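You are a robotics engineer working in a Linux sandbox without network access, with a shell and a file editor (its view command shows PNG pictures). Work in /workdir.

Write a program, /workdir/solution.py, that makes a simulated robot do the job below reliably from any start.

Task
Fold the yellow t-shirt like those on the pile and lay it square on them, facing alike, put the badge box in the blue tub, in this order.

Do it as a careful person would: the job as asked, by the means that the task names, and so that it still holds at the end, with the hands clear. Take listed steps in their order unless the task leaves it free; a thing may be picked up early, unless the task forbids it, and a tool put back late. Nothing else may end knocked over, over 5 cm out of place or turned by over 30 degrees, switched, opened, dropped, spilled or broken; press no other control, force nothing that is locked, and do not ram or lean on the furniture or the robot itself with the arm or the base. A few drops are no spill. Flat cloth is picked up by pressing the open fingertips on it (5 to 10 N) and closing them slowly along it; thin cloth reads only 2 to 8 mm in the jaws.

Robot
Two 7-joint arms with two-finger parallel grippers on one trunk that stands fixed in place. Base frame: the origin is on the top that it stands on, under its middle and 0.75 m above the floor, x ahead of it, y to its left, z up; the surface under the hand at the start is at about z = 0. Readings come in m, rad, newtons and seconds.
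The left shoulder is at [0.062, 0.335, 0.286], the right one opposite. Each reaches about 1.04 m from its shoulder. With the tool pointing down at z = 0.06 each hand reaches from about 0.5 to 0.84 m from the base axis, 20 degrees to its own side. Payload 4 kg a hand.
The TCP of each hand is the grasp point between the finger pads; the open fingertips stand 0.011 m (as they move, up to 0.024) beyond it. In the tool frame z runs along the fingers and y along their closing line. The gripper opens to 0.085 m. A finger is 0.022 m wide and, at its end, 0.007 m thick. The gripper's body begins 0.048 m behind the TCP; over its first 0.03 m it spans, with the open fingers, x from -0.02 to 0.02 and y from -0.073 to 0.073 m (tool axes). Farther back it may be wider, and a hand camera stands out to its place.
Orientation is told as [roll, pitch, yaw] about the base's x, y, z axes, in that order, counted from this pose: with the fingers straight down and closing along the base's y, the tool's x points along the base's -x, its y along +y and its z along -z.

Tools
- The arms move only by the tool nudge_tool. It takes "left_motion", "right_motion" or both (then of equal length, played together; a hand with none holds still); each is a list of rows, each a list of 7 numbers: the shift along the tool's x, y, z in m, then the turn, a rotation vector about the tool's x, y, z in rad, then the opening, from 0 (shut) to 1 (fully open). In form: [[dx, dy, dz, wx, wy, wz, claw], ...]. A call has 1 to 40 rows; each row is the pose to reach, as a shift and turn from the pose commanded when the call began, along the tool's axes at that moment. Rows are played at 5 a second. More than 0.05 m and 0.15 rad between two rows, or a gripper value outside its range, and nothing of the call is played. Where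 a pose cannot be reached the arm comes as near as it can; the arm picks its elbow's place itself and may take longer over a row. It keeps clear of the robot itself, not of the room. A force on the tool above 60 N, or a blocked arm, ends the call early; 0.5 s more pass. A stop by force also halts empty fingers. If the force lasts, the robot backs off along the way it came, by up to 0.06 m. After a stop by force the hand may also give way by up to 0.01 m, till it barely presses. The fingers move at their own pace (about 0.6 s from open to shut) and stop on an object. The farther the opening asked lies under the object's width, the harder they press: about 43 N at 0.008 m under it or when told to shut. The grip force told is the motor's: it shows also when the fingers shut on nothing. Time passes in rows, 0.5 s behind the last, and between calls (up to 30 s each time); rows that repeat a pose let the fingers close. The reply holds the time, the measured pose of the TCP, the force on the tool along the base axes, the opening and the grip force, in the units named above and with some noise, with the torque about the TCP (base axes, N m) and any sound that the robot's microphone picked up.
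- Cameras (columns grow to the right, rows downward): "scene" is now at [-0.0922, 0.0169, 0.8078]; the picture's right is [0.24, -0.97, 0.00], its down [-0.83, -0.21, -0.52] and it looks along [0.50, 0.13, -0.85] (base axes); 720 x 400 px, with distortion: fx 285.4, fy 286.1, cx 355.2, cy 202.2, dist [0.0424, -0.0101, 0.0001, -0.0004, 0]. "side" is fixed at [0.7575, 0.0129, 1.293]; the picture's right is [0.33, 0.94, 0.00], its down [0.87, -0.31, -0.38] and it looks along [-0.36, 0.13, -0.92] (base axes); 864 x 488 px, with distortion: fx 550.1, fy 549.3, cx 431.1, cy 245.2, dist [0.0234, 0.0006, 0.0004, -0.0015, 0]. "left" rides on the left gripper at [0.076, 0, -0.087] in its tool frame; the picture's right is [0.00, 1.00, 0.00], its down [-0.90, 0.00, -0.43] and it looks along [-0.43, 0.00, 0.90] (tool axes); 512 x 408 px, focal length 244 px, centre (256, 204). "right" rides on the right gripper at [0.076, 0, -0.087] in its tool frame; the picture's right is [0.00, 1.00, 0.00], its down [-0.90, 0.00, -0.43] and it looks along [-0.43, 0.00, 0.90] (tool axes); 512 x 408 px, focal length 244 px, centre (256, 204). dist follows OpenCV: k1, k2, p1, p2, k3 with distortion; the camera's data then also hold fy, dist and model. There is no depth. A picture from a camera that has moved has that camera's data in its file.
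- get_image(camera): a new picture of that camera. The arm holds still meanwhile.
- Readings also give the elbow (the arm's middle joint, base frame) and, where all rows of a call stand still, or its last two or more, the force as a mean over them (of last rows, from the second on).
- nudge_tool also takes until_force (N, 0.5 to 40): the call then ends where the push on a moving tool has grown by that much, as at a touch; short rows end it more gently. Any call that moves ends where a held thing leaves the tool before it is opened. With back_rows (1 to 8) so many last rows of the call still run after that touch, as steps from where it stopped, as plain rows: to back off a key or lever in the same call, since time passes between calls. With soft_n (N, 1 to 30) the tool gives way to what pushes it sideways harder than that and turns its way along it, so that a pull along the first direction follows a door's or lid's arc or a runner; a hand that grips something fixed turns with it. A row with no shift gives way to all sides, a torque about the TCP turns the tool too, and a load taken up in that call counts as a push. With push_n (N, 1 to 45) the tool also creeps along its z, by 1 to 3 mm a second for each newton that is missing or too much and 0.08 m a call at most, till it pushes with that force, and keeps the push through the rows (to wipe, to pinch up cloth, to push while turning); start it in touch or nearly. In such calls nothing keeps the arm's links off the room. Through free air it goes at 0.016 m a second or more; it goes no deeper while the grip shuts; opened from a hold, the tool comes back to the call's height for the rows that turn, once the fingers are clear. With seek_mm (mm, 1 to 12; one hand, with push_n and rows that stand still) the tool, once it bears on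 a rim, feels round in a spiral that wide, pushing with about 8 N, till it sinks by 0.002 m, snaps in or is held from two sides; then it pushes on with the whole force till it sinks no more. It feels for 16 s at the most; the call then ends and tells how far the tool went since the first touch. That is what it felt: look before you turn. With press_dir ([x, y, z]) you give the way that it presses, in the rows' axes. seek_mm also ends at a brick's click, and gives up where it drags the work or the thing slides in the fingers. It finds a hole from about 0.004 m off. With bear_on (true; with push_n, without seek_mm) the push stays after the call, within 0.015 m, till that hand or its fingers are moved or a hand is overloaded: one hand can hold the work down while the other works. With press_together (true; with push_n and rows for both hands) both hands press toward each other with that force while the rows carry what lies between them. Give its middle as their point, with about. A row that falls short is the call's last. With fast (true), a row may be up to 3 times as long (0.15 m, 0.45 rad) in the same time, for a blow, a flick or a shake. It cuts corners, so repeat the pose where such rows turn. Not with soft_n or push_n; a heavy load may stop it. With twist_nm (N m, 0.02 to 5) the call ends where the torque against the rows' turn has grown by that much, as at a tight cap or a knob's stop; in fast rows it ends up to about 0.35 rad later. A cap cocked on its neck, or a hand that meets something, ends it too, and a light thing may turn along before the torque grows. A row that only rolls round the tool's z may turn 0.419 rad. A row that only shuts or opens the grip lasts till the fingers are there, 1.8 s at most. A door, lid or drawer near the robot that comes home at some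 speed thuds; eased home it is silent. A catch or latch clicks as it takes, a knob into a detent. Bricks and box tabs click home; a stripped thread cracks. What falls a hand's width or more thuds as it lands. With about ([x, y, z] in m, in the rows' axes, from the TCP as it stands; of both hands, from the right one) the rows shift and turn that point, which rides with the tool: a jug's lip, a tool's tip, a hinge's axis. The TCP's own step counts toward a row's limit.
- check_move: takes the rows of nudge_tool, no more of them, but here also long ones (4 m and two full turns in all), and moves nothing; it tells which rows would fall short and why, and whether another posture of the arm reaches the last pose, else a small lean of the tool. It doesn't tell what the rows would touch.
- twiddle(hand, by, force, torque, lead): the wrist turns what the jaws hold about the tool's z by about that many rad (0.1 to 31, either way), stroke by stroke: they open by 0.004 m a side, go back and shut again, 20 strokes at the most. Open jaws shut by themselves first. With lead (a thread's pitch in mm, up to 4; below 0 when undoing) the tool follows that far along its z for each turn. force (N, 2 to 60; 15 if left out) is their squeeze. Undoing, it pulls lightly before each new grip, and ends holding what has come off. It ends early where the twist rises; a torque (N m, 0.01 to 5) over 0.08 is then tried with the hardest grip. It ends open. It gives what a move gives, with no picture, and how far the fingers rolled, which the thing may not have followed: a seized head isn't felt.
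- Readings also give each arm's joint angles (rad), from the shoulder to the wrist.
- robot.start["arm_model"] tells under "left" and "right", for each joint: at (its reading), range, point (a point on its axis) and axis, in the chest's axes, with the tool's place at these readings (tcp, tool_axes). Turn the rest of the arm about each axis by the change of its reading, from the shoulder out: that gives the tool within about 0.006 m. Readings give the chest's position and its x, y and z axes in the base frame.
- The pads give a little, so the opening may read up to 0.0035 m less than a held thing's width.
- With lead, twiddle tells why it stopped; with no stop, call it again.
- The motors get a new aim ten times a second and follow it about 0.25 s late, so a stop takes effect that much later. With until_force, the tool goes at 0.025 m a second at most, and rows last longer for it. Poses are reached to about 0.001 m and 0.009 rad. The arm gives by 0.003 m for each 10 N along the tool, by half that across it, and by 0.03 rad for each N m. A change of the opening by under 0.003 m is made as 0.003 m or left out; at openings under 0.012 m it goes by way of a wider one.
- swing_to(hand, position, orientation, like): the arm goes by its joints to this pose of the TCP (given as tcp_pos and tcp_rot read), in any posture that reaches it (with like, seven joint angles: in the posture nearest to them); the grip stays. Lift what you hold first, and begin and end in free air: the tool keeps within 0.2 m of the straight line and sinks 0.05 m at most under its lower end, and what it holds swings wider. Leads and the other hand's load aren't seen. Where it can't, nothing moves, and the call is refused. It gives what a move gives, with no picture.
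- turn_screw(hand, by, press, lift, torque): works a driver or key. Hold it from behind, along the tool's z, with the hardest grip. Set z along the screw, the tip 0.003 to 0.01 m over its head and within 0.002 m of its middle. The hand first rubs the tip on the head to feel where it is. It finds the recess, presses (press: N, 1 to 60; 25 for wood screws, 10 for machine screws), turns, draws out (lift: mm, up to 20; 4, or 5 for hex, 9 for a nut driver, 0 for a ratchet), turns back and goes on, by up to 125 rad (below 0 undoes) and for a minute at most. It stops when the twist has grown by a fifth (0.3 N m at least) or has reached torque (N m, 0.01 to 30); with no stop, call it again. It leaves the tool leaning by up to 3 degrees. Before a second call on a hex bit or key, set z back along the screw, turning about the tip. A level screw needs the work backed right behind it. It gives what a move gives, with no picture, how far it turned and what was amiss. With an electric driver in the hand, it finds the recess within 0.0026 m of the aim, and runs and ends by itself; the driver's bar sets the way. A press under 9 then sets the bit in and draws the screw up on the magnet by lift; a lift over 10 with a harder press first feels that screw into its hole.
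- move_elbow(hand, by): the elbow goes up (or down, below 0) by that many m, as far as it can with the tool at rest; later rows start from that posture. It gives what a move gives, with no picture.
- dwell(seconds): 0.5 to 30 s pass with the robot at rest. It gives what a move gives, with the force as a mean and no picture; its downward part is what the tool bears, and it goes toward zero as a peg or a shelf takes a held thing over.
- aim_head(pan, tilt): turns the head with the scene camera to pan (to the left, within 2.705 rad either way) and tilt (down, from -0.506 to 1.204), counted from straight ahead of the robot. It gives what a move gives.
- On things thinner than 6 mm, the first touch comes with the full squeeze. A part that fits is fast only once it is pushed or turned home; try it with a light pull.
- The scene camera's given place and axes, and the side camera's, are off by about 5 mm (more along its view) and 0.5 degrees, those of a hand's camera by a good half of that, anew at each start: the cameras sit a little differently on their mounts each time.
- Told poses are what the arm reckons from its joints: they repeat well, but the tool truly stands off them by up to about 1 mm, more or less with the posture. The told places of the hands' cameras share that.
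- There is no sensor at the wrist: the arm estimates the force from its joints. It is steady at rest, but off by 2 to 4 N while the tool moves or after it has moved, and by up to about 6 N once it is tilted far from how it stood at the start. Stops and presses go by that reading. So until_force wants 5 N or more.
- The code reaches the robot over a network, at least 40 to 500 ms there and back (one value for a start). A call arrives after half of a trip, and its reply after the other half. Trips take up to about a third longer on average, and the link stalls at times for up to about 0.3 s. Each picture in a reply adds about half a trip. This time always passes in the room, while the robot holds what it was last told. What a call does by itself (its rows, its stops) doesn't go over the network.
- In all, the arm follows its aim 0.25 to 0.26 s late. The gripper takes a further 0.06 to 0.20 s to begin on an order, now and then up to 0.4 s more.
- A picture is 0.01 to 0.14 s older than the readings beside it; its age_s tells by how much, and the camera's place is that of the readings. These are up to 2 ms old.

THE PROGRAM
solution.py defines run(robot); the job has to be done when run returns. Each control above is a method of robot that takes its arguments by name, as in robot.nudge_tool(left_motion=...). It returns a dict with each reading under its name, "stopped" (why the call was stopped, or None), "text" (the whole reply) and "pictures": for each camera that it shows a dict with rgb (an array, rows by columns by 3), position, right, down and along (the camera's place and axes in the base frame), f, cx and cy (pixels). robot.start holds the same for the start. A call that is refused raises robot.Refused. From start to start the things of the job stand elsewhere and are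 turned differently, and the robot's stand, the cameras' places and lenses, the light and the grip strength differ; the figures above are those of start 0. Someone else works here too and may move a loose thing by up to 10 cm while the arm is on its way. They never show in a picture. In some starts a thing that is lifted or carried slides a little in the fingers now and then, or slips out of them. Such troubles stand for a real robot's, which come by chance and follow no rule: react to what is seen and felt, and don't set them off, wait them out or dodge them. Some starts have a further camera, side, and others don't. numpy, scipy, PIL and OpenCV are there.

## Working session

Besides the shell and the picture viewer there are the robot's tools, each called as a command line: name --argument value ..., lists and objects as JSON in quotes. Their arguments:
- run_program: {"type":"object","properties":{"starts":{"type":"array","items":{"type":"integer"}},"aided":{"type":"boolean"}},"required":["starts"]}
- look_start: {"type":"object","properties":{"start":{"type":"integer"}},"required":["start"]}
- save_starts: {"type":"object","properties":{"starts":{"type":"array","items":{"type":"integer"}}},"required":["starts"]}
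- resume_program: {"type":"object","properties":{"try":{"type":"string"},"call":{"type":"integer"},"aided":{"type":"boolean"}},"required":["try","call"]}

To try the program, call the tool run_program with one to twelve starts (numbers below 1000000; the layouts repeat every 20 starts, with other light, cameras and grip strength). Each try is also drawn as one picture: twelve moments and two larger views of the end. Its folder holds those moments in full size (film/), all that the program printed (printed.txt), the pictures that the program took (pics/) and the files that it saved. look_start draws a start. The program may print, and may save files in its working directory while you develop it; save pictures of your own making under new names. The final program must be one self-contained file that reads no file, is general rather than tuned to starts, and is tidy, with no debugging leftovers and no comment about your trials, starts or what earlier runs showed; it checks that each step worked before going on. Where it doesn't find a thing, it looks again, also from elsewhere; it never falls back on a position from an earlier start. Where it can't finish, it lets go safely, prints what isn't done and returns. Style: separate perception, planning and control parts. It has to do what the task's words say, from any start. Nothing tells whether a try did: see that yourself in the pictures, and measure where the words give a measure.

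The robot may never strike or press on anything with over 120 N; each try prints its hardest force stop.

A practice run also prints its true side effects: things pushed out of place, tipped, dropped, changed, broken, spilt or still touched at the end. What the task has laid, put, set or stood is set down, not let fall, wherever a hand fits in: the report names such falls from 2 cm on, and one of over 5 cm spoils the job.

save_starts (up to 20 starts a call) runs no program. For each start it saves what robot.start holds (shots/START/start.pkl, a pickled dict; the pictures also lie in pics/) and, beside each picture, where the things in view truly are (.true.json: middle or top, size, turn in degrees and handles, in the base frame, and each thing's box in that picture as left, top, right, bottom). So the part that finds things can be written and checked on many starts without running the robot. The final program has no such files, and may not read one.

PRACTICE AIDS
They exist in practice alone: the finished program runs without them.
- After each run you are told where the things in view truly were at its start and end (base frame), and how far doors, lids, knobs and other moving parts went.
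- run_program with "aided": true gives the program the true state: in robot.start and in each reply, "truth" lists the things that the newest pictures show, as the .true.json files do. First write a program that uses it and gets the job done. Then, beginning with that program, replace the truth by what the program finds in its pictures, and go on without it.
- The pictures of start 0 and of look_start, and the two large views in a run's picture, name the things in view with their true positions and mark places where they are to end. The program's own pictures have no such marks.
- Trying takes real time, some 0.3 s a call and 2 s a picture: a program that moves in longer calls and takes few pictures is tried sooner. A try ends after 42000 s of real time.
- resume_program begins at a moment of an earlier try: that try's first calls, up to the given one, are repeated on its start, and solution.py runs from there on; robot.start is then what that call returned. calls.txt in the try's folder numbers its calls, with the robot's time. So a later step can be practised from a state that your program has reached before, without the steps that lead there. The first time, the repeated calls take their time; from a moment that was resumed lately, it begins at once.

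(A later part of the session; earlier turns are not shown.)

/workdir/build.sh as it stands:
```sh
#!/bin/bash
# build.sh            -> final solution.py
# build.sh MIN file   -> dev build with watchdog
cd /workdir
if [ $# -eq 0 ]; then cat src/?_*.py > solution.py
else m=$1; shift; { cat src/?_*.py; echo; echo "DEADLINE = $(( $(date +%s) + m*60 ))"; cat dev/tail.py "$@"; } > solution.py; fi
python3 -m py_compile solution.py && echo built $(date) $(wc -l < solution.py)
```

```bash
cd /workdir; cat src/e_desk.py; grep -vE '^[<>] ' sim/o/000_start12/log.txt | cut -c1-160 | head -60; sed -n 1,5p sim/o/000_start12/log.txt | cut -c1-200
```

```text
# ================================================================ the job: the rigid things

LEFT_ZONE = np.array([[0.1, 0.3], [0.76, 0.94]])    # where the pile, the box and the tub are sought
RIGHT_ZONE = np.array([[0.2, -0.45], [0.6, 0.05]])  # where the basket's middle is sought
BASKET_ASIDE = -0.375           # y of the basket's middle while the shirt is spread out
PILE_NEAR = 0.325               # y of the pile's middle where both hands reach over it
FREE_UP_TO = 0.40               # y up to which the table is needed for the shirt
OTHER_LOOKS = (((0.0, 0.0), 0.0), ((0.03, -0.06), 0.08), ((-0.06, 0.05), 0.08), ((0.0, -0.12), 0.14))


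class Desk:
    """Finds the rigid things, makes room among them, puts them back and moves the box."""

    def __init__(self, rig):
        self.rig = rig
        self.pile = self.basket = self.box = self.tray = self.tub = None
        self.homes = {}
        self.ink = None                 # the print on the pile's topmost shirt
        self.shirt_end = TABLE[0, 1]    # y up to which yellow cloth is not the pile's

    # ---------------------------------------------------------------- finding

    def search(self, hand, name, point, height, finder, yaw=0.0):
        for shift, rise in OTHER_LOOKS:
            self.rig.hop({hand: viewpoint(hand, np.add(point, shift), height + rise, yaw)})
            found = finder(self.rig.look(hand))
            if found is not None:
                return found
        raise Trouble(f'the {name} is not to be seen')

    def find_pile(self, near, top):
        zone = (np.maximum(near - (0.3, 0.25), (0.0, self.shirt_end)), np.minimum(near + (0.3, 0.25), TABLE[1] + 0.02))
        self.pile = self.search('left', 'pile', near, 0.4, lambda view: find_pile(view, zone, top), 90.0)
        return self.pile

    def find_basket(self):
        middle = RIGHT_ZONE.mean(0)
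        self.basket = self.search('right', 'basket', self.basket.origin if self.basket else middle, 0.42,
                                  lambda view: find_rim(view, BASKET, middle, 0.25, np.arange(-40, 41, 2)))
        return self.basket

    def find_small_thing(self, name, last, colour, size, foot):
        """Find the box or the tub from close by; if it is not known yet, from afar first."""
        def finder(view):
            return find_block(view, colour, size, foot, LEFT_ZONE)

        last = last or self.search('left', name, LEFT_ZONE.mean(0) + (0.17, 0), 0.36, finder)
        return self.search('left', name, last.origin, 0.2, finder)

    def find_box(self):
        self.box = self.find_small_thing('badge box', self.box, is_red, BOX, FLOOR_THICKNESS)
        return self.box

    def find_tub(self):
        self.tub = self.find_small_thing('blue tub', self.tub, is_blue, TUB, 0.0)
        return self.tub

    def find_tray(self):
        near = (self.tray or self.box).origin
        self.tray = self.search('left', 'tray', near, 0.22,
                                lambda view: find_rim(view, TRAY, near, 0.11, np.arange(-90, 90, 4)))
        return self.tray

    def survey(self):
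        """Find everything, and feel how high the pile is."""
        self.rig.unwind('right', viewpoint('right', RIGHT_ZONE.mean(0), 0.42))
        self.rig.unwind('left', viewpoint('left', LEFT_ZONE.mean(0) + (0.17, 0), 0.36))
        self.rig.aim_head((0.55, 0.085, 0.07))
        self.find_tub()
        self.find_box()
        self.find_tray()
        pile = self.find_pile(LEFT_ZONE.mean(0) + (-0.04, 0.1), 0.04)
        above = upright('left', at_height(pile.origin, pile.top + 0.04), 0.0)
        self.rig.hop({'left': above})
        self.rig.try_move({'left': shifted(above, (0, 0, -0.07))}, speed=0.025, until_force=6)
        self.homes['pile'] = self.find_pile(pile.origin, self.rig.tip('left')[2]).origin.copy()
        self.ink = read_print(self.rig.look('left'), self.pile)

    # ---------------------------------------------------------------- sliding

    def push(self, hand, x, start, end, z, yaw):
        """Push along y with both open fingertips."""
        down, there = (upright(hand, (x, y, z - tip_shortfall(OPEN)), yaw, OPEN) for y in (start, end))
        back = shifted(there, (0, 0.012 * np.sign(start - end), 0))
        self.rig.hop({hand: shifted(down, (0, 0, 0.08))}, clearance=0.18)
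        self.rig.try_move({hand: down}, speed=0.025, until_force=8)
        if self.rig.tip(hand)[2] < down[2] + 0.003:
            self.rig.move({hand: down}, {hand: there, 'speed': 0.1}, {hand: back}, {hand: shifted(back, (0, 0, 0.18))})

    def slide_basket(self, y):
        """Push the basket's left wall from outside or inside till its middle is at y."""
        for _ in range(4):
            basket = self.find_basket()
            self.homes.setdefault('basket', basket.origin.copy())
            if abs(basket.origin[1] - y) < 0.022:
                return
            side = np.sign(basket.origin[1] - y)
            wall = basket.origin[1] + BASKET[1] / 2
            end = y + BASKET[1] / 2 + side * (FINGER_WIDTH / 2 + 0.002)
            self.push('right', basket.origin[0], wall + side * 0.035, end, 0.016, 90.0)
            basket.origin[1] = y
        raise Trouble('the basket does not slide')

    def slide_board(self, y):
        """Push the board under the pile till its middle is at y."""
        for _ in range(4):
            x, now = self.find_pile(self.pile.origin, self.pile.top).origin
            if abs(now - y) < 0.035:
                return
            side = np.sign(now - y)
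            edge = side * (BOARD[1] + FINGER_WIDTH) / 2
            self.push('left', x, now + edge + side * 0.025, y + edge, 0.0015, 90.0 * side)
            self.pile.origin[1] += y - now
        raise Trouble('the board does not slide')

    def slide_tray(self, goal):
        """Drag the tray to a point by the box that stands in it."""
        for _ in range(4):
            tray = self.find_tray()
            self.homes.setdefault('tray', tray.origin.copy())
            if norm(tray.origin - goal) < 0.015:
                return
            self.grip_box()
            if not tray.covers(self.box.origin, -0.02):
                self.set_box_down(tray)
            grip = self.rig.now['left']
            play = 0.011 * unit(goal - tray.origin)
            ends = [upright('left', at_height(point, grip[2]), grip[3] - grip[5], grip[6]) for point in (goal + play, goal)]
            self.rig.move(*({'left': end} for end in ends), speed=0.06)
            self.let_box_go()
            tray.origin, self.box.origin = goal, goal
        raise Trouble('the tray does not slide')

    def make_room(self):
        corners = np.vstack([self.tray.corners(), self.box.corners()])
        board_end = Block(*self.pile.origin, self.pile.angle, BOARD).corners()[:, 0].max()
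        if corners[:, 0].min() < board_end + 0.01 or corners[:, 1].min() < FREE_UP_TO:
            extent = np.ptp(self.tray.corners(), axis=0) / 2
            self.slide_tray(np.array([max(self.tray.origin[0], board_end + 0.025 + extent[0]),
                                      self.tub.corners()[:, 1].min() - 0.012 - extent[1]]))
        self.slide_basket(BASKET_ASIDE)

    def put_back(self):
        self.rig.withdraw()
        self.slide_board(self.homes['pile'][1])
        self.slide_basket(self.homes['basket'][1])
        if 'tray' in self.homes:
            self.slide_tray(self.homes['tray'])

    def let_go(self):
        """Stand the box on whatever is under it, if it is in the hand, and lift the hands."""
        if self.holds_box():
            self.rig.try_move({'left': shifted(self.rig.now['left'], (0, 0, -0.07))}, speed=0.02, until_force=6)
            self.let_box_go()
        self.rig.withdraw()

    # ---------------------------------------------------------------- the box

    def holds_box(self):
        gap = self.rig.gap('left')
        return abs(gap - BOX[1]) < 0.007 and self.rig.state['left_grip_force'] > 5

    def grip_box(self):
        for _ in range(5):
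            box = self.find_box()
            yaw = easy_yaw('left', box.origin, box.angle)
            above, down = (upright('left', at_height(box.origin, z), yaw, OPEN) for z in (box.top + 0.02, 0.014))
            self.rig.hop({'left': above})
            again = find_block(self.rig.look('left'), is_red, BOX, FLOOR_THICKNESS, LEFT_ZONE)
            if again is None or norm(again.origin - box.origin) > 0.01:
                continue
            if self.rig.try_move({'left': down}, speed=0.025, until_force=8):
                self.rig.move({'left': shifted(down, gap=BOX[1] - 0.004), 'rows': 4}, {'rows': 2})
                if self.holds_box():
                    return
            self.let_box_go()
        raise Trouble('the badge box cannot be gripped')

    def set_box_down(self, vessel):
        """Carry the box low over the rims and lower it into the tray or the tub till it stands."""
        grip = self.rig.now['left'].copy()
        over = upright('left', at_height(vessel.origin, grip[2] + TUB[2] + 0.008),
                       easy_yaw('left', vessel.origin, vessel.angle), grip[6])
        self.rig.move({'left': shifted(grip, (0, 0, over[2] - grip[2]))}, {'left': over}, speed=0.12)
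        if not self.holds_box():
            raise Trouble('the badge box slipped out')
        self.rig.try_move({'left': shifted(over, (0, 0, grip[2] - over[2] - 0.008))}, speed=0.02, until_force=6)
        if self.rig.tip('left')[2] > grip[2] + 0.02:
            self.rig.hop({'left': shifted(grip, (0, 0, 0.01))}, {'left': grip, 'speed': 0.03}, clearance=over[2])
            raise Trouble('the badge box did not go in')
        self.box.origin = vessel.origin.copy()

    def let_box_go(self):
        loose = shifted(self.rig.now['left'], gap=max(self.rig.gap('left'), BOX[1] + 0.014))
        self.rig.move({'left': loose}, {'rows': 2}, {'left': shifted(loose, (0, 0, 0.09)), 'speed': 0.15})

    def put_box_in_tub(self):
        for _ in range(4):
            tub = self.find_tub()
            if tub.covers(self.find_box().origin, -0.015):
                return
            self.grip_box()
            try:
                self.set_box_down(tub)
            except Trouble as trouble:
                print(f'Trying again: {trouble}.')
            self.let_box_go()
        raise Trouble('the badge box does not stay in the tub')


LANE 12 Fri Jan  1 07:32:56 2027
   [1] swing_to   t=7.2 dt=7.2 real=1 07:32 
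        r [ 0.43  -0.19   0.444] F[ 0.3 -0.1  0. ] w=0.085 g=0.0 q[ 0.4  0.2  0.   1.2 -0.   1.8  0. ]
   [2] swing_to   t=14.4 dt=7.2 real=1 07:32 
        l [0.588 0.609 0.384] F[0.3 0.2 0.4] w=0.085 g=0.0 q[-0.5  0.7  0.   0.6 -0.   1.8  0. ]
   [3] aim_head   t=15.8 dt=1.4 real=0 07:32 
   [4] nudge_tool 2 {'fast': True} t=16.8 dt=1.0 real=0 07:32 
        l [0.588 0.609 0.384] F[-0.1 -1.4  0.2] w=0.085 g=0.0 q[-0.5  0.7 -0.1  0.6  0.   1.8  0.5]
   [5] get_image  {'camera': 'left'} t=16.8 dt=0.0 real=0 07:32 
   [6] nudge_tool 3 {'fast': True} t=18.4 dt=1.6 real=0 07:32 
        l [0.627 0.689 0.224] F[ 0.2  0.8 -0.2] w=0.085 g=0.0 q[-0.6  1.  -0.   0.6  0.   1.5  0.6]
   [7] get_image  {'camera': 'left'} t=18.4 dt=0.0 real=0 07:32 
   [8] nudge_tool 3 {'fast': True} t=20.0 dt=1.6 real=0 07:33 
        l [0.588 0.609 0.384] F[ 0.  -0.1 -0.5] w=0.085 g=0.0 q[-0.5  0.7 -0.   0.6  0.   1.8  0.5]
   [9] get_image  {'camera': 'left'} t=20.0 dt=0.0 real=0 07:33 
   [10] nudge_tool 3 {'fast': True} t=21.6 dt=1.6 real=0 07:33 
        l [0.66  0.471 0.224] F[ 0.5 -0.5 -0.8] w=0.085 g=0.0 q[-0.2  0.8 -0.   0.9  0.   1.4  0.2]
   [11] get_image  {'camera': 'left'} t=21.6 dt=0.0 real=0 07:33 
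   [12] nudge_tool 1  t=22.8 dt=1.2 real=0 07:33 
        l [0.66  0.472 0.244] F[-0.8  0.5  0.2] w=0.085 g=0.0 q[-0.2  0.8 -0.   0.8  0.   1.5  0.2]
   [13] get_image  {'camera': 'left'} t=22.8 dt=0.0 real=0 07:33 
   [14] nudge_tool 6 {'fast': True} t=24.9 dt=2.1 real=0 07:33 
        l [0.379 0.739 0.424] F[-0.2 -0.9  0.6] w=0.085 g=0.0 q[-0.8  0.5  0.3  0.8 -0.1  1.8 -0.6]
   [15] get_image  {'camera': 'left'} t=24.9 dt=0.0 real=0 07:33 
   [16] nudge_tool 7 {'fast': True} t=27.3 dt=2.4 real=0 07:33 
        l [0.381 0.73  0.104] F[ 0.5  0.  -0.7] w=0.0 g=40.0 q[-0.9  0.7 -0.1  1.6  0.1  0.9  0.8]
   [17] nudge_tool 14 {'until_force': 6} t=29.8 dt=2.5 real=0 07:33 STOP force
        l [0.381 0.73  0.069] F[ 0.5 -0.4  6.2] w=0.0 g=40.0 q[-0.9  0.8 -0.1  1.6  0.1  0.8  0.8]
        TEXT force
   [18] nudge_tool 7 {'fast': True} t=32.0 dt=2.2 real=0 07:33 
        l [0.371 0.749 0.422] F[-0.1  1.3 -0.7] w=0.085 g=0.0 q[-0.8  0.5  0.3  0.8 -0.1  1.8 -0.6]
   [19] get_image  {'camera': 'left'} t=32.0 dt=0.0 real=0 07:33 
   [20] get_image  {'camera': 'left'} t=32.0 dt=0.0 real=0 07:33 
   [21] nudge_tool 2 {'fast': True} t=33.6 dt=1.6 real=0 07:33 
        r [ 0.43  -0.2    0.444] F[ 0.9  1.1 -0.5] w=0.085 g=0.0 q[ 0.4  0.2  0.1  1.2 -0.   1.7 -0.3]
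   [22] get_image  {'camera': 'right'} t=33.6 dt=0.0 real=0 07:33 
   [23] nudge_tool 8 {'fast': True} t=36.2 dt=2.6 real=0 07:33 
        r [0.414 0.05  0.107] F[-0.5 -0.2  0.4] w=0.085 g=0.0 q[ 0.7  0.7 -0.2  1.5  0.2  0.9  0.6]
   [24] nudge_tool 16 {'until_force': 8} t=40.1 dt=3.9 real=2 07:33 
        r [0.414 0.05  0.027] F[ 0.5 -0.  -0.5] w=0.085 g=0.0 q[ 0.7  0.8 -0.1  1.6  0.1  0.7  0.6]
   [25] nudge_tool 20 {'fast': True} t=44.9 dt=4.8 real=2 07:33 
        r [ 0.414 -0.23   0.207] F[-0.4  0.6  0.6] w=0.085 g=0.0 q[ 0.1  0.3 -0.2  1.9  0.1  1.   1.2]
   [26] nudge_tool 6 {'fast': True} t=46.9 dt=2.0 real=0 07:33 
        r [ 0.444 -0.375  0.444] F[-0.2  1.1  0.2] w=0.085 g=0.0 q[-0.   0.2  0.1  1.2 -0.   1.7  0.1]
   [27] get_image  {'camera': 'right'} t=46.9 dt=0.0 real=0 07:33 
STATE 27 '80049545040000000000007d94288c0470696c6594288c0142948c166e756d70792e5f636f72652e6d756c74696172726179948c067363616c61729493948c056e756d7079948c05647479
   [28] nudge_tool 9 {'fast': True} t=49.7 dt=2.8 real=0 07:33 
        l [0.43  0.34  0.442] F[ 0.1  0.6 -0.3] w=0.085 g=0.0 q[-0.1  0.1 -0.1  1.3  0.   1.7 -1.6]
        r [ 0.43  -0.1    0.444] F[-0.3 -0.2  0.6] w=0.085 g=0.0 q[ 0.6  0.3  0.1  1.  -0.   1.8 -2.1]
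   [29] get_image  {'camera': 'left'} t=49.7 dt=0.0 real=0 07:33 
   [30] get_image  {'camera': 'right'} t=49.7 dt=0.0 real=0 07:33 
   [31] get_image  {'camera': 'scene'} t=49.7 dt=0.0 real=0 07:33 
  find_print 1.0000 None area 0.031
  find_neck 0.0076 None area 0.031
   [32] nudge_tool 8 {'fast': True} t=52.7 dt=3.0 real=0 07:33 
        l [0.505 0.303 0.348] F[-0.1  1.   1. ] w=0.085 g=0.0 q[-0.5  0.6  0.3  2.  -1.4  1.8 -0.5]
        r [ 0.464 -0.38   0.354] F[ 1.5  0.7 -0.1] w=0.085 g=0.0 q[-0.1  0.2  0.1  1.4 -0.   1.5  0. ]
   [33] get_image  {'camera': 'right'} t=52.7 dt=0.0 real=0 07:33 
   [34] nudge_tool 6 {'fast': True} t=55.6 dt=2.9 real=1 07:33 
        r [ 0.434 -0.358  0.109] F[0.2 0.1 0.2] w=0.0029 g=40.0 q[-0.1  0.4  0.   2.  -0.   0.7  0. ]
LANE 12 Fri Jan  1 07:32:56 2027
> [0] survey
   [1] swing_to   t=7.2 dt=7.2 real=1 07:32 
        r [ 0.43  -0.19   0.444] F[ 0.3 -0.1  0. ] w=0.085 g=0.0 q[ 0.4  0.2  0.   1.2 -0.   1.8  0. ]
   [2] swing_to   t=14.4 dt=7.2 real=1 07:32 
```

```bash
cd /workdir; grep -E '^[<>] |find_print|find_neck|is_halved|PUT DOWN|misfit|shows_print|Trying' sim/o/000_start12/log.txt | grep -vE 'find_tip|take_tip|hand_over|survey|pinch' | cut -c1-150 | head -150
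```

```text
> [3] find_tub
< [7] t=18.4 find_tub B([0.648 0.701] 90 [0.15  0.11  0.035])
> [7] find_box
< [11] t=21.6 find_box B([0.67  0.472] -58 [0.075 0.05  0.03 ])
> [11] find_tray
< [13] t=22.8 find_tray B([0.671 0.471] -62 [0.105 0.085 0.009])
> [13] find_pile
< [15] t=24.9 find_pile B([0.381 0.73 ] 1 [0.375 0.295 0.04 ])
> [17] find_pile
< [19] t=32.0 find_pile B([0.381 0.73 ] 1 [0.372 0.293 0.045])
> [20] slide_basket
> [20] find_basket
< [22] t=33.6 find_basket B([ 0.414 -0.105] -4 [0.31 0.24 0.06])
> [25] find_basket
< [27] t=46.9 find_basket B([ 0.414 -0.369] -4 [0.31 0.24 0.06])
< [27] t=46.9 slide_basket None
> [27] t=46.9 next_step
  find_print 1.0000 None area 0.031
  find_neck 0.0076 None area 0.031
> [31] lay_doubled
> [31] pick_up
< [34] t=55.6 pick_up right
> [34] take_corners
< [37] t=60.2 hanging_tip [ 0.585 -0.054  0.383]
< [39] t=60.2 hanging_tip [ 0.589 -0.071  0.386]
< [43] t=66.1 hanging_tip [ 0.605 -0.077  0.395]
< [45] t=66.1 hanging_tip [ 0.604 -0.075  0.396]
< [52] t=78.0 hanging_tip [0.654 0.064 0.258]
< [54] t=78.0 hanging_tip [0.643 0.07  0.258]
< [56] t=85.8 take_corners None
< [58] t=91.3 lay_doubled None
> [58] t=91.3 next_step
  find_print 1.0000 None area 0.158
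  find_neck 0.0066 None area 0.158
> [62] lay_doubled
> [62] pick_up
< [68] t=100.5 pick_up right
> [68] take_corners
< [73] t=107.6 hanging_tip [ 0.588 -0.055  0.307]
< [75] t=107.6 hanging_tip [ 0.59  -0.061  0.31 ]
< [80] t=118.3 hanging_tip [0.629 0.077 0.258]
< [82] t=118.3 hanging_tip [0.636 0.074 0.258]
< [84] t=126.5 take_corners None
< [86] t=132.0 lay_doubled None
> [86] t=132.0 next_step
  find_print 1.0000 None area 0.151
  find_neck 0.0056 None area 0.151
> [90] lay_doubled
> [90] pick_up
< [96] t=141.0 pick_up right
> [96] take_corners
< [99] t=146.1 hanging_tip [ 0.634 -0.08   0.39 ]
< [101] t=146.1 hanging_tip [ 0.692 -0.064  0.315]
< [103] t=146.1 hanging_tip [ 0.686 -0.066  0.306]
< [108] t=158.1 hanging_tip [0.601 0.09  0.254]
< [110] t=158.1 hanging_tip [0.607 0.088 0.258]
< [112] t=166.2 take_corners None
< [114] t=171.8 lay_doubled None
> [114] t=171.8 next_step
  find_print 1.0000 None area 0.055
  find_neck 0.0058 None area 0.055
> [118] lay_doubled
> [118] pick_up
< [121] t=180.3 pick_up right
> [121] take_corners
< [126] t=187.0 hanging_tip [ 0.573 -0.127  0.146]
< [128] t=187.0 hanging_tip [ 0.568 -0.127  0.146]
< [133] t=198.4 hanging_tip [0.543 0.05  0.245]
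< [135] t=198.4 hanging_tip [0.543 0.091 0.246]
< [137] t=198.4 hanging_tip [0.549 0.106 0.249]
< [139] t=206.9 take_corners None
< [141] t=212.5 lay_doubled None
> [141] t=212.5 next_step
  find_print 0.1147 P([ 0.562 -0.047] 51) area 0.253
> [145] look_closely
  find_print 0.0378 P([ 0.558 -0.052] 49) area 0.214
< [147] t=218.8 look_closely (,P([ 0.558 -0.052] 49))
< [147] t=218.8 fold_misfits [0.026 0.1  ]
< [147] t=218.8 is_halved False
  find_neck 0.0012 P([ 0.558 -0.052] 50) area 0.253
> [147] spread
< [147] t=218.8 shoulder_spots ([0.594 0.114],[ 0.36  -0.133])
< [153] t=230.2 shows_print True
< [157] t=240.3 spread 180.000
> [157] fold_in_half
< [161] t=243.7 find_hem P([ 0.934 -0.007] 90)
< [161] t=243.7 seam_spots ([0.579 0.236],[ 0.576 -0.193])
< [169] t=261.5 fold_in_half None
> [169] t=261.5 next_step
  find_print 0.0202 P([ 0.512 -0.148] 3) area 0.148
> [173] look_closely
  find_print 0.0114 P([ 0.51  -0.148] 3) area 0.152
< [175] t=267.2 look_closely (,P([ 0.51  -0.148] 3))
< [175] t=267.2 fold_misfits [-0.035 -0.055]
< [175] t=267.2 is_halved False
  find_neck 0.0064 None area 0.148
> [175] lay_doubled
> [175] pick_up
< [181] t=274.4 pick_up right
> [181] take_corners
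< [184] t=279.3 hanging_tip [ 0.651 -0.086  0.346]
< [186] t=279.3 hanging_tip [ 0.644 -0.098  0.347]
< [191] t=290.9 hanging_tip [0.574 0.103 0.277]
< [195] t=292.8 hanging_tip [0.605 0.087 0.265]
< [197] t=292.8 hanging_tip [0.604 0.088 0.265]
< [199] t=300.6 take_corners None
< [201] t=306.1 lay_doubled None
> [201] t=306.1 next_step
  find_print 0.5619 None area 0.160
  find_neck 0.0068 None area 0.160
> [205] lay_doubled
> [205] pick_up
< [211] t=315.3 pick_up right
> [211] take_corners
< [214] t=320.4 hanging_tip [ 0.615 -0.09   0.297]
< [216] t=320.4 hanging_tip [ 0.607 -0.097  0.297]
< [221] t=332.0 hanging_tip [0.573 0.122 0.269]
< [223] t=332.0 hanging_tip [0.6   0.091 0.269]
< [225] t=332.0 hanging_tip [0.613 0.084 0.269]
< [227] t=340.5 take_corners None
< [229] t=346.1 lay_doubled None
> [229] t=346.1 next_step
  find_print 1.0000 None area 0.157
  find_neck 0.0063 None area 0.157
> [233] lay_doubled
> [233] pick_up
< [239] t=355.2 pick_up right
> [239] take_corners
< [244] t=362.5 hanging_tip [ 0.596 -0.086  0.26 ]
< [246] t=362.5 hanging_tip [ 0.596 -0.088  0.26 ]
< [251] t=373.5 hanging_tip [0.647 0.149 0.256]
< [253] t=373.5 hanging_tip [0.635 0.141 0.253]
< [255] t=381.8 take_corners None
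< [257] t=387.4 lay_doubled None
> [257] t=387.4 next_step
  find_print 1.0000 None area 0.153
  find_neck 0.0066 None area 0.153
> [261] lay_doubled
> [261] pick_up
< [267] t=396.5 pick_up right
> [267] take_corners
< [270] t=401.9 hanging_tip [ 0.614 -0.088  0.384]
< [272] t=401.9 hanging_tip [ 0.581 -0.095  0.412]
< [274] t=401.9 hanging_tip [ 0.574 -0.053  0.391]
< [276] t=401.9 hanging_tip [ 0.585 -0.056  0.39 ]
< [281] t=413.8 hanging_tip [0.599 0.091 0.28 ]
< [283] t=413.8 hanging_tip [0.588 0.096 0.282]
< [285] t=421.9 take_corners None
< [287] t=427.5 lay_doubled None
> [287] t=427.5 next_step
```

```bash
cd /workdir; mkdir -p old/v10; cp src/*.py old/v10/; ./build.sh 185 dev/b1.py; cat dev/tail.py
```

```text
built Fri Jan 1 07:56:48 UTC 2027 1501


# ======================================================================== DEV ONLY
import json as _json, os as _os, time as _time, traceback as _tb, pickle as _pickle
np.set_printoptions(precision=3, suppress=True, linewidth=200)
_LOG = open('log.txt', 'w'); _J = open('calls.jsonl', 'w')
try: LANE = int(_os.getcwd().rsplit('start', 1)[1].split('_')[0])
except Exception: LANE = 0
_print = print
def log(*a):
    _LOG.write(' '.join(map(str, a)) + '\n'); _LOG.flush()
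def print(*a):
    log('PRINT', *a); _print(*a)
class Stop(BaseException): pass
class Proxy:
    def __init__(s, robot):
        s.r = robot; s.start = robot.start; s.Refused = robot.Refused; s.n = 0; s.t = robot.start.get('t', 0); s.side = 'side' in robot.start.get('pictures', {}) or _os.path.exists('pics/000_side.png')
        s.truth = {}; s.deadline = DEADLINE; s.note('start', {}, {k: v for k, v in robot.start.items() if k != 'arm_model'})
    def note(s, name, kw, r):
        _J.write(_json.dumps({'n': s.n, 'name': name, 'kw': kw, 'r': {k: v for k, v in r.items() if k != 'pictures'}}, default=lambda o: np.asarray(o).tolist()) + '\n'); _J.flush()
        for t in r.get('truth') or []: s.truth[t['name']] = t
    def __getattr__(s, name):
        def call(**kw):
            if _time.time() > s.deadline: raise Stop()
            t = _time.time()
            try: r = getattr(s.r, name)(**kw)
            except s.Refused as e:
                log(f'   REFUSED {name} {e}'); _J.write(_json.dumps({'n': s.n, 'name': name, 'kw': kw, 'refused': str(e)}, default=lambda o: np.asarray(o).tolist()) + '\n'); raise
            s.n += 1; s.note(name, kw, r); hands = [h for h in HANDS if h + '_motion' in kw or kw.get('hand') == h]
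            opt = {k: v for k, v in kw.items() if k in ('fast', 'push_n', 'until_force', 'camera')}
            rows = len(kw[hands[0] + '_motion']) if name == 'nudge_tool' else ''
            dt = r.get('t', s.t) - s.t; s.t = r.get('t', s.t)
            log(f"   [{s.n}] {name} {rows} {opt or ''} t={s.t} dt={dt:.1f} real={_time.time() - t:.0f} {_time.strftime('%H:%M')}", ('STOP ' + r['stopped'][:150]) if r.get('stopped') else '')
            for h in hands:
                log(f"        {h[0]} {np.array(r[h + '_tcp_pos'])} F{np.array(r[h + '_force'])} w={r[h + '_width']} g={r[h + '_grip_force']} q{np.round(r[h + '_joint angles'], 1)}")
            extra = [l for l in r.get('text', '').split('\n') if l and not l.startswith(('t:', 'left_', 'right_', 'chest', 'head pan', 'left joints', 'right joints', 'stopped')) and name != 'get_image']
            if extra: log('        TEXT', ' | '.join(extra)[:400])
            return r
        return call
    def snap(s, *cams):
        for c in cams:
            if c != 'side' or s.side: s.get_image(camera=c)
def brief(x):
    if isinstance(x, Block): return f'B({x.origin} {x.angle:.0f} {x.size})'
    if isinstance(x, Place): return f'P({x.origin} {x.angle:.0f})'
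    if isinstance(x, (tuple, list)): return '(' + ','.join(map(brief, x)) + ')'
    if isinstance(x, float): return f'{x:.3f}'
    return str(x) if isinstance(x, (str, int, np.ndarray, type(None), np.bool_)) else ''
PX = None
def trace(owner, name, after=()):
    fn = getattr(owner, name) if owner else globals()[name]
    def w(*a, **k):
        if owner in (Folder, Desk): log(f'> [{PX.n}] {name}')
        try: r = fn(*a, **k)
        except Trouble as e:
            log(f'< [{PX.n}] t={PX.t} {name} TROUBLE {e}'); raise
        log(f'< [{PX.n}] t={PX.t} {name} {brief(r)}')
        PX.snap(*after)
        return r
    setattr(owner, name, w) if owner else globals().__setitem__(name, w)
def _wrapfind(name, attr):
    fn = getattr(Cloth, name)
    def f(self, *a):
        pl = fn(self, *a); m = getattr(self, attr, 9)
        im = np.dstack([self.mask * 200, self.ink * 255, ~self.seen * 100]).astype(np.uint8)
        if pl: cv2.polylines(im, [np.rint(((pl.world(np.vstack([top_edge(np.linspace(-.374, .374, 60)), [(.235, .25), (.235, .365), (-.235, .365), (-.235, .25)]])) - TABLE[0]) / CELL)[:, ::-1]).astype(np.int32)], True, (0, 255, 255))
        im = im[::-1, ::-1].copy(); cv2.putText(im, f'{LANE}:{PX.n} {name[5:]} {m:.4f}', (4, 350), 0, .8, (0, 255, 0), 2); cv2.imwrite(f'm{PX.n:03d}_{name[5:]}.png', im)
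        log(f'  {name} {m:.4f} {brief(pl)} area {self.area:.3f}')
        return pl
    setattr(Cloth, name, f)
_wrapfind('find_neck', 'neck_misfit'); _wrapfind('find_print', 'print_misfit')
def save_state(folder):
    log(f'STATE {PX.n} ' + repr(_pickle.dumps(({k: (v if not isinstance(v, Block) else ('B', *v.origin, v.angle, tuple(v.size), v.foot)) for k, v in folder.desk.__dict__.items() if k not in ('rig', 'ink')}, folder.rig.now, folder.tried)).hex()))
    np.save('ink.npy', folder.desk.ink)
_run = run
def run(robot):
    global PX
    PX = Proxy(robot); log('LANE', LANE, _time.ctime())
    try: dev_run(PX)
    except Stop: log('STOPPED', _time.ctime())
    except Exception: log(_tb.format_exc())
    log('END', PX.t, _time.ctime())
```

run_program --starts '[12,13,14,15,16]' --aided true

```text
start 12: the program ran to its end; ended at 302 s after 152 calls; force stops 0; side effects: none; picture: runs/012_start12/film.png
truly, at the start (base frame, m): yellow t-shirt middle [0.403, -0.105, 0.05], its own corners (two of the hem, then the upper outer ends) [[0.356, -0.2, 0.006], [0.375, -0.17, 0.006], [0.437, -0.204, 0.035], [0.424, -0.202, 0.008]], the middle of its top edge [0.428, -0.047, 0.083], 12% lying open; badge box middle [0.669, 0.47, 0.019], turned -57.0 degrees; fair tub top [0.647, 0.7, 0.004], turned 90.0 degrees; shirt basket middle [0.409, -0.102, 0.03], turned 87.0 degrees; helper tray middle [0.669, 0.47, 0.005], turned -61.0 degrees; folded yellow t-shirt middle [0.376, 0.732, 0.035], turned 91.0 degrees; folded yellow t-shirt middle [0.37, 0.728, 0.015], turned 89.0 degrees; yellow plug middle [0.147, 0.425, 0.012], turned -91.0 degrees; shirt board middle [0.377, 0.73, 0.003], turned 90.0 degrees
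truly, at the end (base frame, m): yellow t-shirt middle [0.402, 0.735, 0.06], its own corners (two of the hem, then the upper outer ends) [[0.274, 0.699, 0.051], [0.333, 0.66, 0.053], [0.344, 0.691, 0.046], [0.348, 0.778, 0.06]], the middle of its top edge [0.202, 0.74, 0.047], 29% lying open; badge box middle [0.649, 0.704, 0.019], turned 90.0 degrees; fair tub top [0.647, 0.7, 0.004], turned 90.0 degrees; shirt basket middle [0.411, -0.101, 0.03], turned 90.0 degrees
The shirt is on the pile and the badge box is in the tub.

start 13: the program ran to its end; ended at 304 s after 184 calls; force stops 0; side effects: none; picture: runs/012_start13/film.png
truly, at the start (base frame, m): yellow t-shirt middle [0.41, -0.108, 0.05], its own corners (two of the hem, then the upper outer ends) [[0.358, -0.2, 0.006], [0.378, -0.171, 0.006], [0.438, -0.209, 0.035], [0.425, -0.206, 0.008]], the middle of its top edge [0.438, -0.052, 0.083], 12% lying open; badge box middle [0.646, 0.547, 0.019], turned 75.0 degrees; fair tub top [0.645, 0.703, 0.004], turned 91.0 degrees; folded yellow t-shirt middle [0.376, 0.732, 0.035], turned 91.0 degrees; yellow plug middle [0.147, 0.845, 0.011], turned -2.0 degrees; blue plug middle [0.113, 0.875, 0.011], turned -2.0 degrees; folded yellow t-shirt middle [0.37, 0.728, 0.015], turned 89.0 degrees; blue lead middle [0.113, 0.665, 0.007]; grey plug middle [0.079, 0.855, 0.011], turned -2.0 degrees; shirt board middle [0.377, 0.73, 0.003], turned 90.0 degrees; yellow lead middle [0.147, 0.635, 0.007]; shirt basket middle [0.416, -0.105, 0.03], turned 84.0 degrees; grey lead middle [0.079, 0.645, 0.007]; green lead middle [0.045, 0.68, 0.007]; green plug middle [0.045, 0.89, 0.012], turned -95.0 degrees; lead tray middle [0.062,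 0.655, 0.005], turned 90.0 degrees
truly, at the end (base frame, m): yellow t-shirt middle [0.438, 0.692, 0.059], its own corners (two of the hem, then the upper outer ends) [[0.575, 0.618, 0.003], [0.468, 0.59, 0.045], [0.328, 0.637, 0.046], [0.332, 0.785, 0.055]], the middle of its top edge [0.197, 0.725, 0.047], 29% lying open; badge box middle [0.646, 0.707, 0.019], turned 94.0 degrees; fair tub top [0.645, 0.703, 0.004], turned 91.0 degrees; shirt basket middle [0.422, -0.104, 0.03], turned 90.0 degrees
Trying again: the blue tub is not to be seen.
Trying again: the blue tub is not to be seen.
Giving up: the blue tub is not to be seen. Not done: put the badge box in the tub, take the hands away.

start 14: the program ran to its end; ended at 310 s after 150 calls; force stops 0; side effects: none; picture: runs/012_start14/film.png
truly, at the start (base frame, m): yellow t-shirt middle [0.386, -0.144, 0.05], its own corners (two of the hem, then the upper outer ends) [[0.344, -0.241, 0.006], [0.362, -0.21, 0.006], [0.426, -0.241, 0.035], [0.412, -0.239, 0.008]], the middle of its top edge [0.408, -0.085, 0.083], 13% lying open; badge box middle [0.653, 0.483, 0.019], turned -83.0 degrees; fair tub top [0.655, 0.689, 0.004], turned 85.0 degrees; shirt basket middle [0.392, -0.14, 0.03], turned 90.0 degrees; yellow plug middle [0.147, 0.425, 0.012], turned -91.0 degrees
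truly, at the end (base frame, m): yellow t-shirt middle [0.389, 0.735, 0.058], its own corners (two of the hem, then the upper outer ends) [[0.272, 0.725, 0.05], [0.23, 0.793, 0.047], [0.334, 0.665, 0.046], [0.359, 0.78, 0.062]], the middle of its top edge [0.209, 0.731, 0.047], 28% lying open; badge box middle [0.657, 0.688, 0.019], turned -94.0 degrees; fair tub top [0.655, 0.689, 0.004], turned 85.0 degrees; shirt basket middle [0.393, -0.134, 0.03], turned 90.0 degrees
The shirt is on the pile and the badge box is in the tub.

start 15: the program ran to its end; ended at 308 s after 152 calls; force stops 0; side effects: none; picture: runs/012_start15/film.png
truly, at the start (base frame, m): yellow t-shirt middle [0.389, -0.115, 0.05], its own corners (two of the hem, then the upper outer ends) [[0.346, -0.211, 0.006], [0.364, -0.181, 0.006], [0.428, -0.212, 0.035], [0.414, -0.21, 0.008]], the middle of its top edge [0.412, -0.056, 0.083], 12% lying open; badge box middle [0.657, 0.534, 0.019], turned -2.0 degrees; fair tub top [0.656, 0.684, 0.004], turned 83.0 degrees; shirt basket middle [0.395, -0.111, 0.03], turned 89.0 degrees; helper tray middle [0.657, 0.534, 0.005], turned -6.0 degrees; folded yellow t-shirt middle [0.376, 0.732, 0.035], turned 91.0 degrees; folded yellow t-shirt middle [0.37, 0.728, 0.015], turned 89.0 degrees; yellow plug middle [0.147, 0.425, 0.012], turned -91.0 degrees; shirt board middle [0.377, 0.73, 0.003], turned 90.0 degrees
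truly, at the end (base frame, m): yellow t-shirt middle [0.392, 0.726, 0.059], its own corners (two of the hem, then the upper outer ends) [[0.255, 0.699, 0.047], [0.236, 0.76, 0.047], [0.341, 0.676, 0.046], [0.364, 0.777, 0.069]], the middle of its top edge [0.216, 0.728, 0.047], 28% lying open; badge box middle [0.655, 0.687, 0.019], turned 80.0 degrees; fair tub top [0.656, 0.684, 0.004], turned 83.0 degrees; shirt basket middle [0.396, -0.11, 0.03], turned 90.0 degrees
The shirt is on the pile and the badge box is in the tub.

start 16: the program ran to its end; ended at 285 s after 158 calls; force stops 0; side effects: none; picture: runs/012_start16/film.png
truly, at the start (base frame, m): yellow t-shirt middle [0.392, -0.091, 0.05], its own corners (two of the hem, then the upper outer ends) [[0.349, -0.188, 0.006], [0.367, -0.157, 0.006], [0.43, -0.188, 0.035], [0.417, -0.187, 0.008]], the middle of its top edge [0.415, -0.032, 0.083], 12% lying open; badge box middle [0.657, 0.514, 0.019], turned -84.0 degrees; fair tub top [0.662, 0.7, 0.004], turned 87.0 degrees; shirt basket middle [0.398, -0.087, 0.03], turned 89.0 degrees; folded yellow t-shirt middle [0.376, 0.732, 0.035], turned 91.0 degrees; folded yellow t-shirt middle [0.37, 0.728, 0.015], turned 89.0 degrees; yellow plug middle [0.147, 0.425, 0.012], turned -91.0 degrees; shirt board middle [0.377, 0.73, 0.003], turned 90.0 degrees; blue plug middle [0.113, 0.455, 0.011], turned -178.0 degrees; yellow lead middle [0.147, 0.635, 0.007]; helper tray middle [0.657, 0.514, 0.005], turned -88.0 degrees; grey plug middle [0.079, 0.435, 0.011], turned -178.0 degrees; blue lead middle [0.113, 0.665, 0.007]
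truly, at the end (base frame, m): yellow t-shirt middle [0.394, 0.719, 0.062], its own corners (two of the hem, then the upper outer ends) [[0.28, 0.682, 0.053], [0.297, 0.692, 0.056], [0.321, 0.672, 0.046], [0.337, 0.776, 0.057]], the middle of its top edge [0.202, 0.72, 0.047], 26% lying open; badge box middle [0.661, 0.698, 0.019], turned -94.0 degrees; fair tub top [0.662, 0.7, 0.004], turned 87.0 degrees; shirt basket middle [0.395, -0.087, 0.03], turned 90.0 degrees
The shirt is on the pile and the badge box is in the tub.
```

```bash
cd /workdir; ls runs/012_start12 | head -40; for s in 12 13 14 15 16; do echo "== $s"; f=$(find runs/012_start$s -name log.txt); grep -E '^< .*(lay_doubled|spread|fold_in_half|lay_on_pile|find_hem|is_halved|fold_misfits|TROUBLE|shoulder_spots|seam_spots|shows_print)|find_print|find_neck|SQUARE|PUT DOWN|PRINT|END|STOP' $f | cut -c1-170; done
```

```text
calls.jsonl
calls.txt
film
film.png
ink.npy
log.txt
m031_neck.png
m031_print.png
m059_neck.png
m059_print.png
m089_print.png
m091_print.png
m113_print.png
pics
printed.txt
solution.py
== 12
   [17] nudge_tool 14 {'until_force': 6} t=35.8 dt=2.7 real=15 08:01 STOP stopped in row 9 (left hand): the force on the tool changed by as much as was asked; the command
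  find_print 0.6160 None area 0.036
  find_neck 0.0055 None area 0.036
< [54] t=104.9 lay_doubled None
  find_print 0.7867 None area 0.195
  find_neck 0.0015 P([ 0.495 -0.072] 52) area 0.195
< [59] t=107.5 shoulder_spots ([0.542 0.132],[ 0.327 -0.151])
< [66] t=127.9 shows_print False
< [68] t=135.2 spread 0.000
< [73] t=138.8 find_hem P([0.031 0.091] -90)
< [73] t=138.8 seam_spots ([ 0.378 -0.131],[0.379 0.284])
< [82] t=163.4 fold_in_half None
  find_print 0.1068 P([ 0.457 -0.178] -5) area 0.161
  find_print 0.0696 P([ 0.465 -0.177] -2) area 0.160
< [91] t=180.5 fold_misfits [-0.016 -0.012]
< [91] t=180.5 is_halved True
< [98] t=197.4 fold_misfits [-0.017 -0.014]
< [110] t=226.7 lay_on_pile None
  find_print 0.1573 P([0.183 0.358] -86) area 0.096
  SQUARE offset [-0.009 -0.011] angle 2.9 low [-0.033  0.005] high [ 0.01  -0.002] False
   [146] nudge_tool 13 {'until_force': 6} t=293.8 dt=3.4 real=15 09:35 STOP stopped in row 13 (left hand): the force on the tool changed by as much as was asked; the comm
PRINT The shirt is on the pile and the badge box is in the tub.
END 301.9 Fri Jan  1 09:36:14 2027
== 13
   [17] nudge_tool 14 {'until_force': 6} t=30.6 dt=2.4 real=14 08:01 STOP stopped in row 9 (left hand): the force on the tool changed by as much as was asked; the command
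  find_print 0.7334 None area 0.038
  find_neck 0.0055 None area 0.038
< [58] t=94.9 lay_doubled None
  find_print 0.7257 None area 0.213
  find_neck 0.0022 P([ 0.466 -0.063] 46) area 0.213
< [63] t=97.2 shoulder_spots ([0.531 0.138],[ 0.262 -0.13 ])
< [70] t=114.7 shows_print False
< [72] t=121.5 spread 0.000
< [77] t=124.8 find_hem P([0.028 0.053] -88)
< [77] t=124.8 seam_spots ([ 0.383 -0.157],[0.369 0.268])
< [86] t=148.6 fold_in_half None
  find_print 0.1560 P([ 0.461 -0.167] -5) area 0.168
  find_print 0.1003 P([ 0.47  -0.181] -2) area 0.173
< [95] t=164.3 fold_misfits [-0.015 -0.011]
< [95] t=164.3 is_halved True
< [102] t=179.9 fold_misfits [-0.015 -0.011]
< [114] t=206.3 lay_on_pile None
  find_print 0.0965 P([0.184 0.35 ] -86) area 0.102
  SQUARE offset [-0.006 -0.006] angle 2.7 low [-0.031  0.008] high [0.045 0.012] False
   [156] nudge_tool 13 {'until_force': 6} t=276.2 dt=3.3 real=86 09:39 STOP stopped in row 13 (left hand): the force on the tool changed by as much as was asked; the comm
< [165] t=284.0 find_tub TROUBLE the blue tub is not to be seen
< [165] t=284.0 put_box_in_tub TROUBLE the blue tub is not to be seen
PRINT Trying again: the blue tub is not to be seen.
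< [174] t=293.9 find_tub TROUBLE the blue tub is not to be seen
< [174] t=293.9 put_box_in_tub TROUBLE the blue tub is not to be seen
PRINT Trying again: the blue tub is not to be seen.
< [183] t=301.6 find_tub TROUBLE the blue tub is not to be seen
< [183] t=301.6 put_box_in_tub TROUBLE the blue tub is not to be seen
PRINT Giving up: the blue tub is not to be seen. Not done: put the badge box in the tub, take the hands away.
END 304.1 Fri Jan  1 09:41:15 2027
== 14
   [17] nudge_tool 14 {'until_force': 6} t=35.9 dt=2.6 real=13 08:01 STOP stopped in row 9 (left hand): the force on the tool changed by as much as was asked; the command
  find_print 0.6275 None area 0.037
  find_neck 0.0055 None area 0.037
< [52] t=107.0 lay_doubled None
  find_print 0.9209 None area 0.211
  find_neck 0.0020 P([ 0.52  -0.059] 52) area 0.211
< [57] t=109.6 shoulder_spots ([0.554 0.154],[ 0.326 -0.15 ])
< [64] t=130.2 shows_print False
< [66] t=137.9 spread 0.000
< [71] t=141.8 find_hem P([0.04  0.026] -83)
< [71] t=141.8 seam_spots ([ 0.405 -0.125],[0.354 0.277])
< [80] t=167.7 fold_in_half None
  find_print 0.1440 P([ 0.464 -0.182] -4) area 0.157
  find_print 0.0827 P([ 0.464 -0.19 ] -2) area 0.157
< [89] t=185.9 fold_misfits [-0.021 -0.009]
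< [89] t=185.9 is_halved True
< [96] t=203.1 fold_misfits [-0.022 -0.01 ]
< [108] t=232.7 lay_on_pile None
  find_print 0.0704 P([0.188 0.35 ] -86) area 0.087
  SQUARE offset [-0.008 -0.009] angle 2.4 low [-0.001  0.009] high [-0.011 -0.003] True
   [144] nudge_tool 13 {'until_force': 6} t=301.1 dt=3.5 real=15 09:35 STOP stopped in row 13 (left hand): the force on the tool changed by as much as was asked; the comm
PRINT The shirt is on the pile and the badge box is in the tub.
END 310.4 Fri Jan  1 09:36:22 2027
== 15
   [17] nudge_tool 14 {'until_force': 6} t=38.0 dt=2.5 real=12 08:02 STOP stopped in row 9 (left hand): the force on the tool changed by as much as was asked; the command
  find_print 0.6064 None area 0.036
  find_neck 0.0054 None area 0.036
< [54] t=112.0 lay_doubled None
  find_print 0.7146 None area 0.200
  find_neck 0.0016 P([ 0.479 -0.074] 49) area 0.200
< [59] t=114.7 shoulder_spots ([0.536 0.13 ],[ 0.278 -0.15 ])
< [66] t=131.4 shows_print False
< [68] t=138.9 spread 0.000
< [73] t=142.7 find_hem P([0.035 0.031] -88)
< [73] t=142.7 seam_spots ([ 0.388 -0.153],[0.373 0.241])
< [82] t=165.6 fold_in_half None
  find_print 0.0716 P([ 0.457 -0.179] -3) area 0.158
  find_print 0.0883 P([ 0.451 -0.178] -3) area 0.160
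< [91] t=183.5 fold_misfits [-0.02  -0.004]
< [91] t=183.5 is_halved True
< [98] t=200.5 fold_misfits [-0.02  -0.004]
< [110] t=229.2 lay_on_pile None
  find_print 0.0688 P([0.197 0.345] -87) area 0.088
  SQUARE offset [-0.001 -0.002] angle 2.1 low [0.001 0.008] high [-0.008 -0.002] True
   [146] nudge_tool 13 {'until_force': 6} t=297.7 dt=3.5 real=15 09:35 STOP stopped in row 13 (left hand): the force on the tool changed by as much as was asked; the comm
PRINT The shirt is on the pile and the badge box is in the tub.
END 308.4 Fri Jan  1 09:35:48 2027
== 16
   [17] nudge_tool 14 {'until_force': 6} t=31.7 dt=2.5 real=16 08:01 STOP stopped in row 10 (left hand): the force on the tool changed by as much as was asked; the comman
  find_print 0.5930 None area 0.036
  find_neck 0.0055 None area 0.036
< [60] t=97.6 lay_doubled None
  find_print 1.0000 None area 0.204
  find_neck 0.0017 P([ 0.483 -0.084] 49) area 0.204
< [65] t=100.0 shoulder_spots ([0.536 0.121],[ 0.285 -0.164])
< [72] t=119.3 shows_print False
< [74] t=126.2 spread 0.000
< [79] t=130.3 find_hem P([0.04  0.065] -88)
< [79] t=130.3 seam_spots ([ 0.395 -0.155],[0.381 0.275])
< [88] t=154.9 fold_in_half None
  find_print 0.0921 P([ 0.476 -0.189] -2) area 0.169
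  find_print 0.0771 P([ 0.476 -0.177] -1) area 0.168
< [97] t=170.7 fold_misfits [-0.011 -0.008]
< [97] t=170.7 is_halved True
< [104] t=187.8 fold_misfits [-0.01  -0.007]
< [116] t=211.1 lay_on_pile None
  find_print 0.1381 P([0.184 0.333] -87) area 0.094
  SQUARE offset [ 0.007 -0.013] angle 2.7 low [-0.011  0.003] high [ 0.011 -0.002] True
   [152] nudge_tool 13 {'until_force': 6} t=275.2 dt=3.2 real=14 09:31 STOP stopped in row 13 (left hand): the force on the tool changed by as much as was asked; the comm
PRINT The shirt is on the pile and the badge box is in the tub.
END 284.6 Fri Jan  1 09:31:55 2027
```

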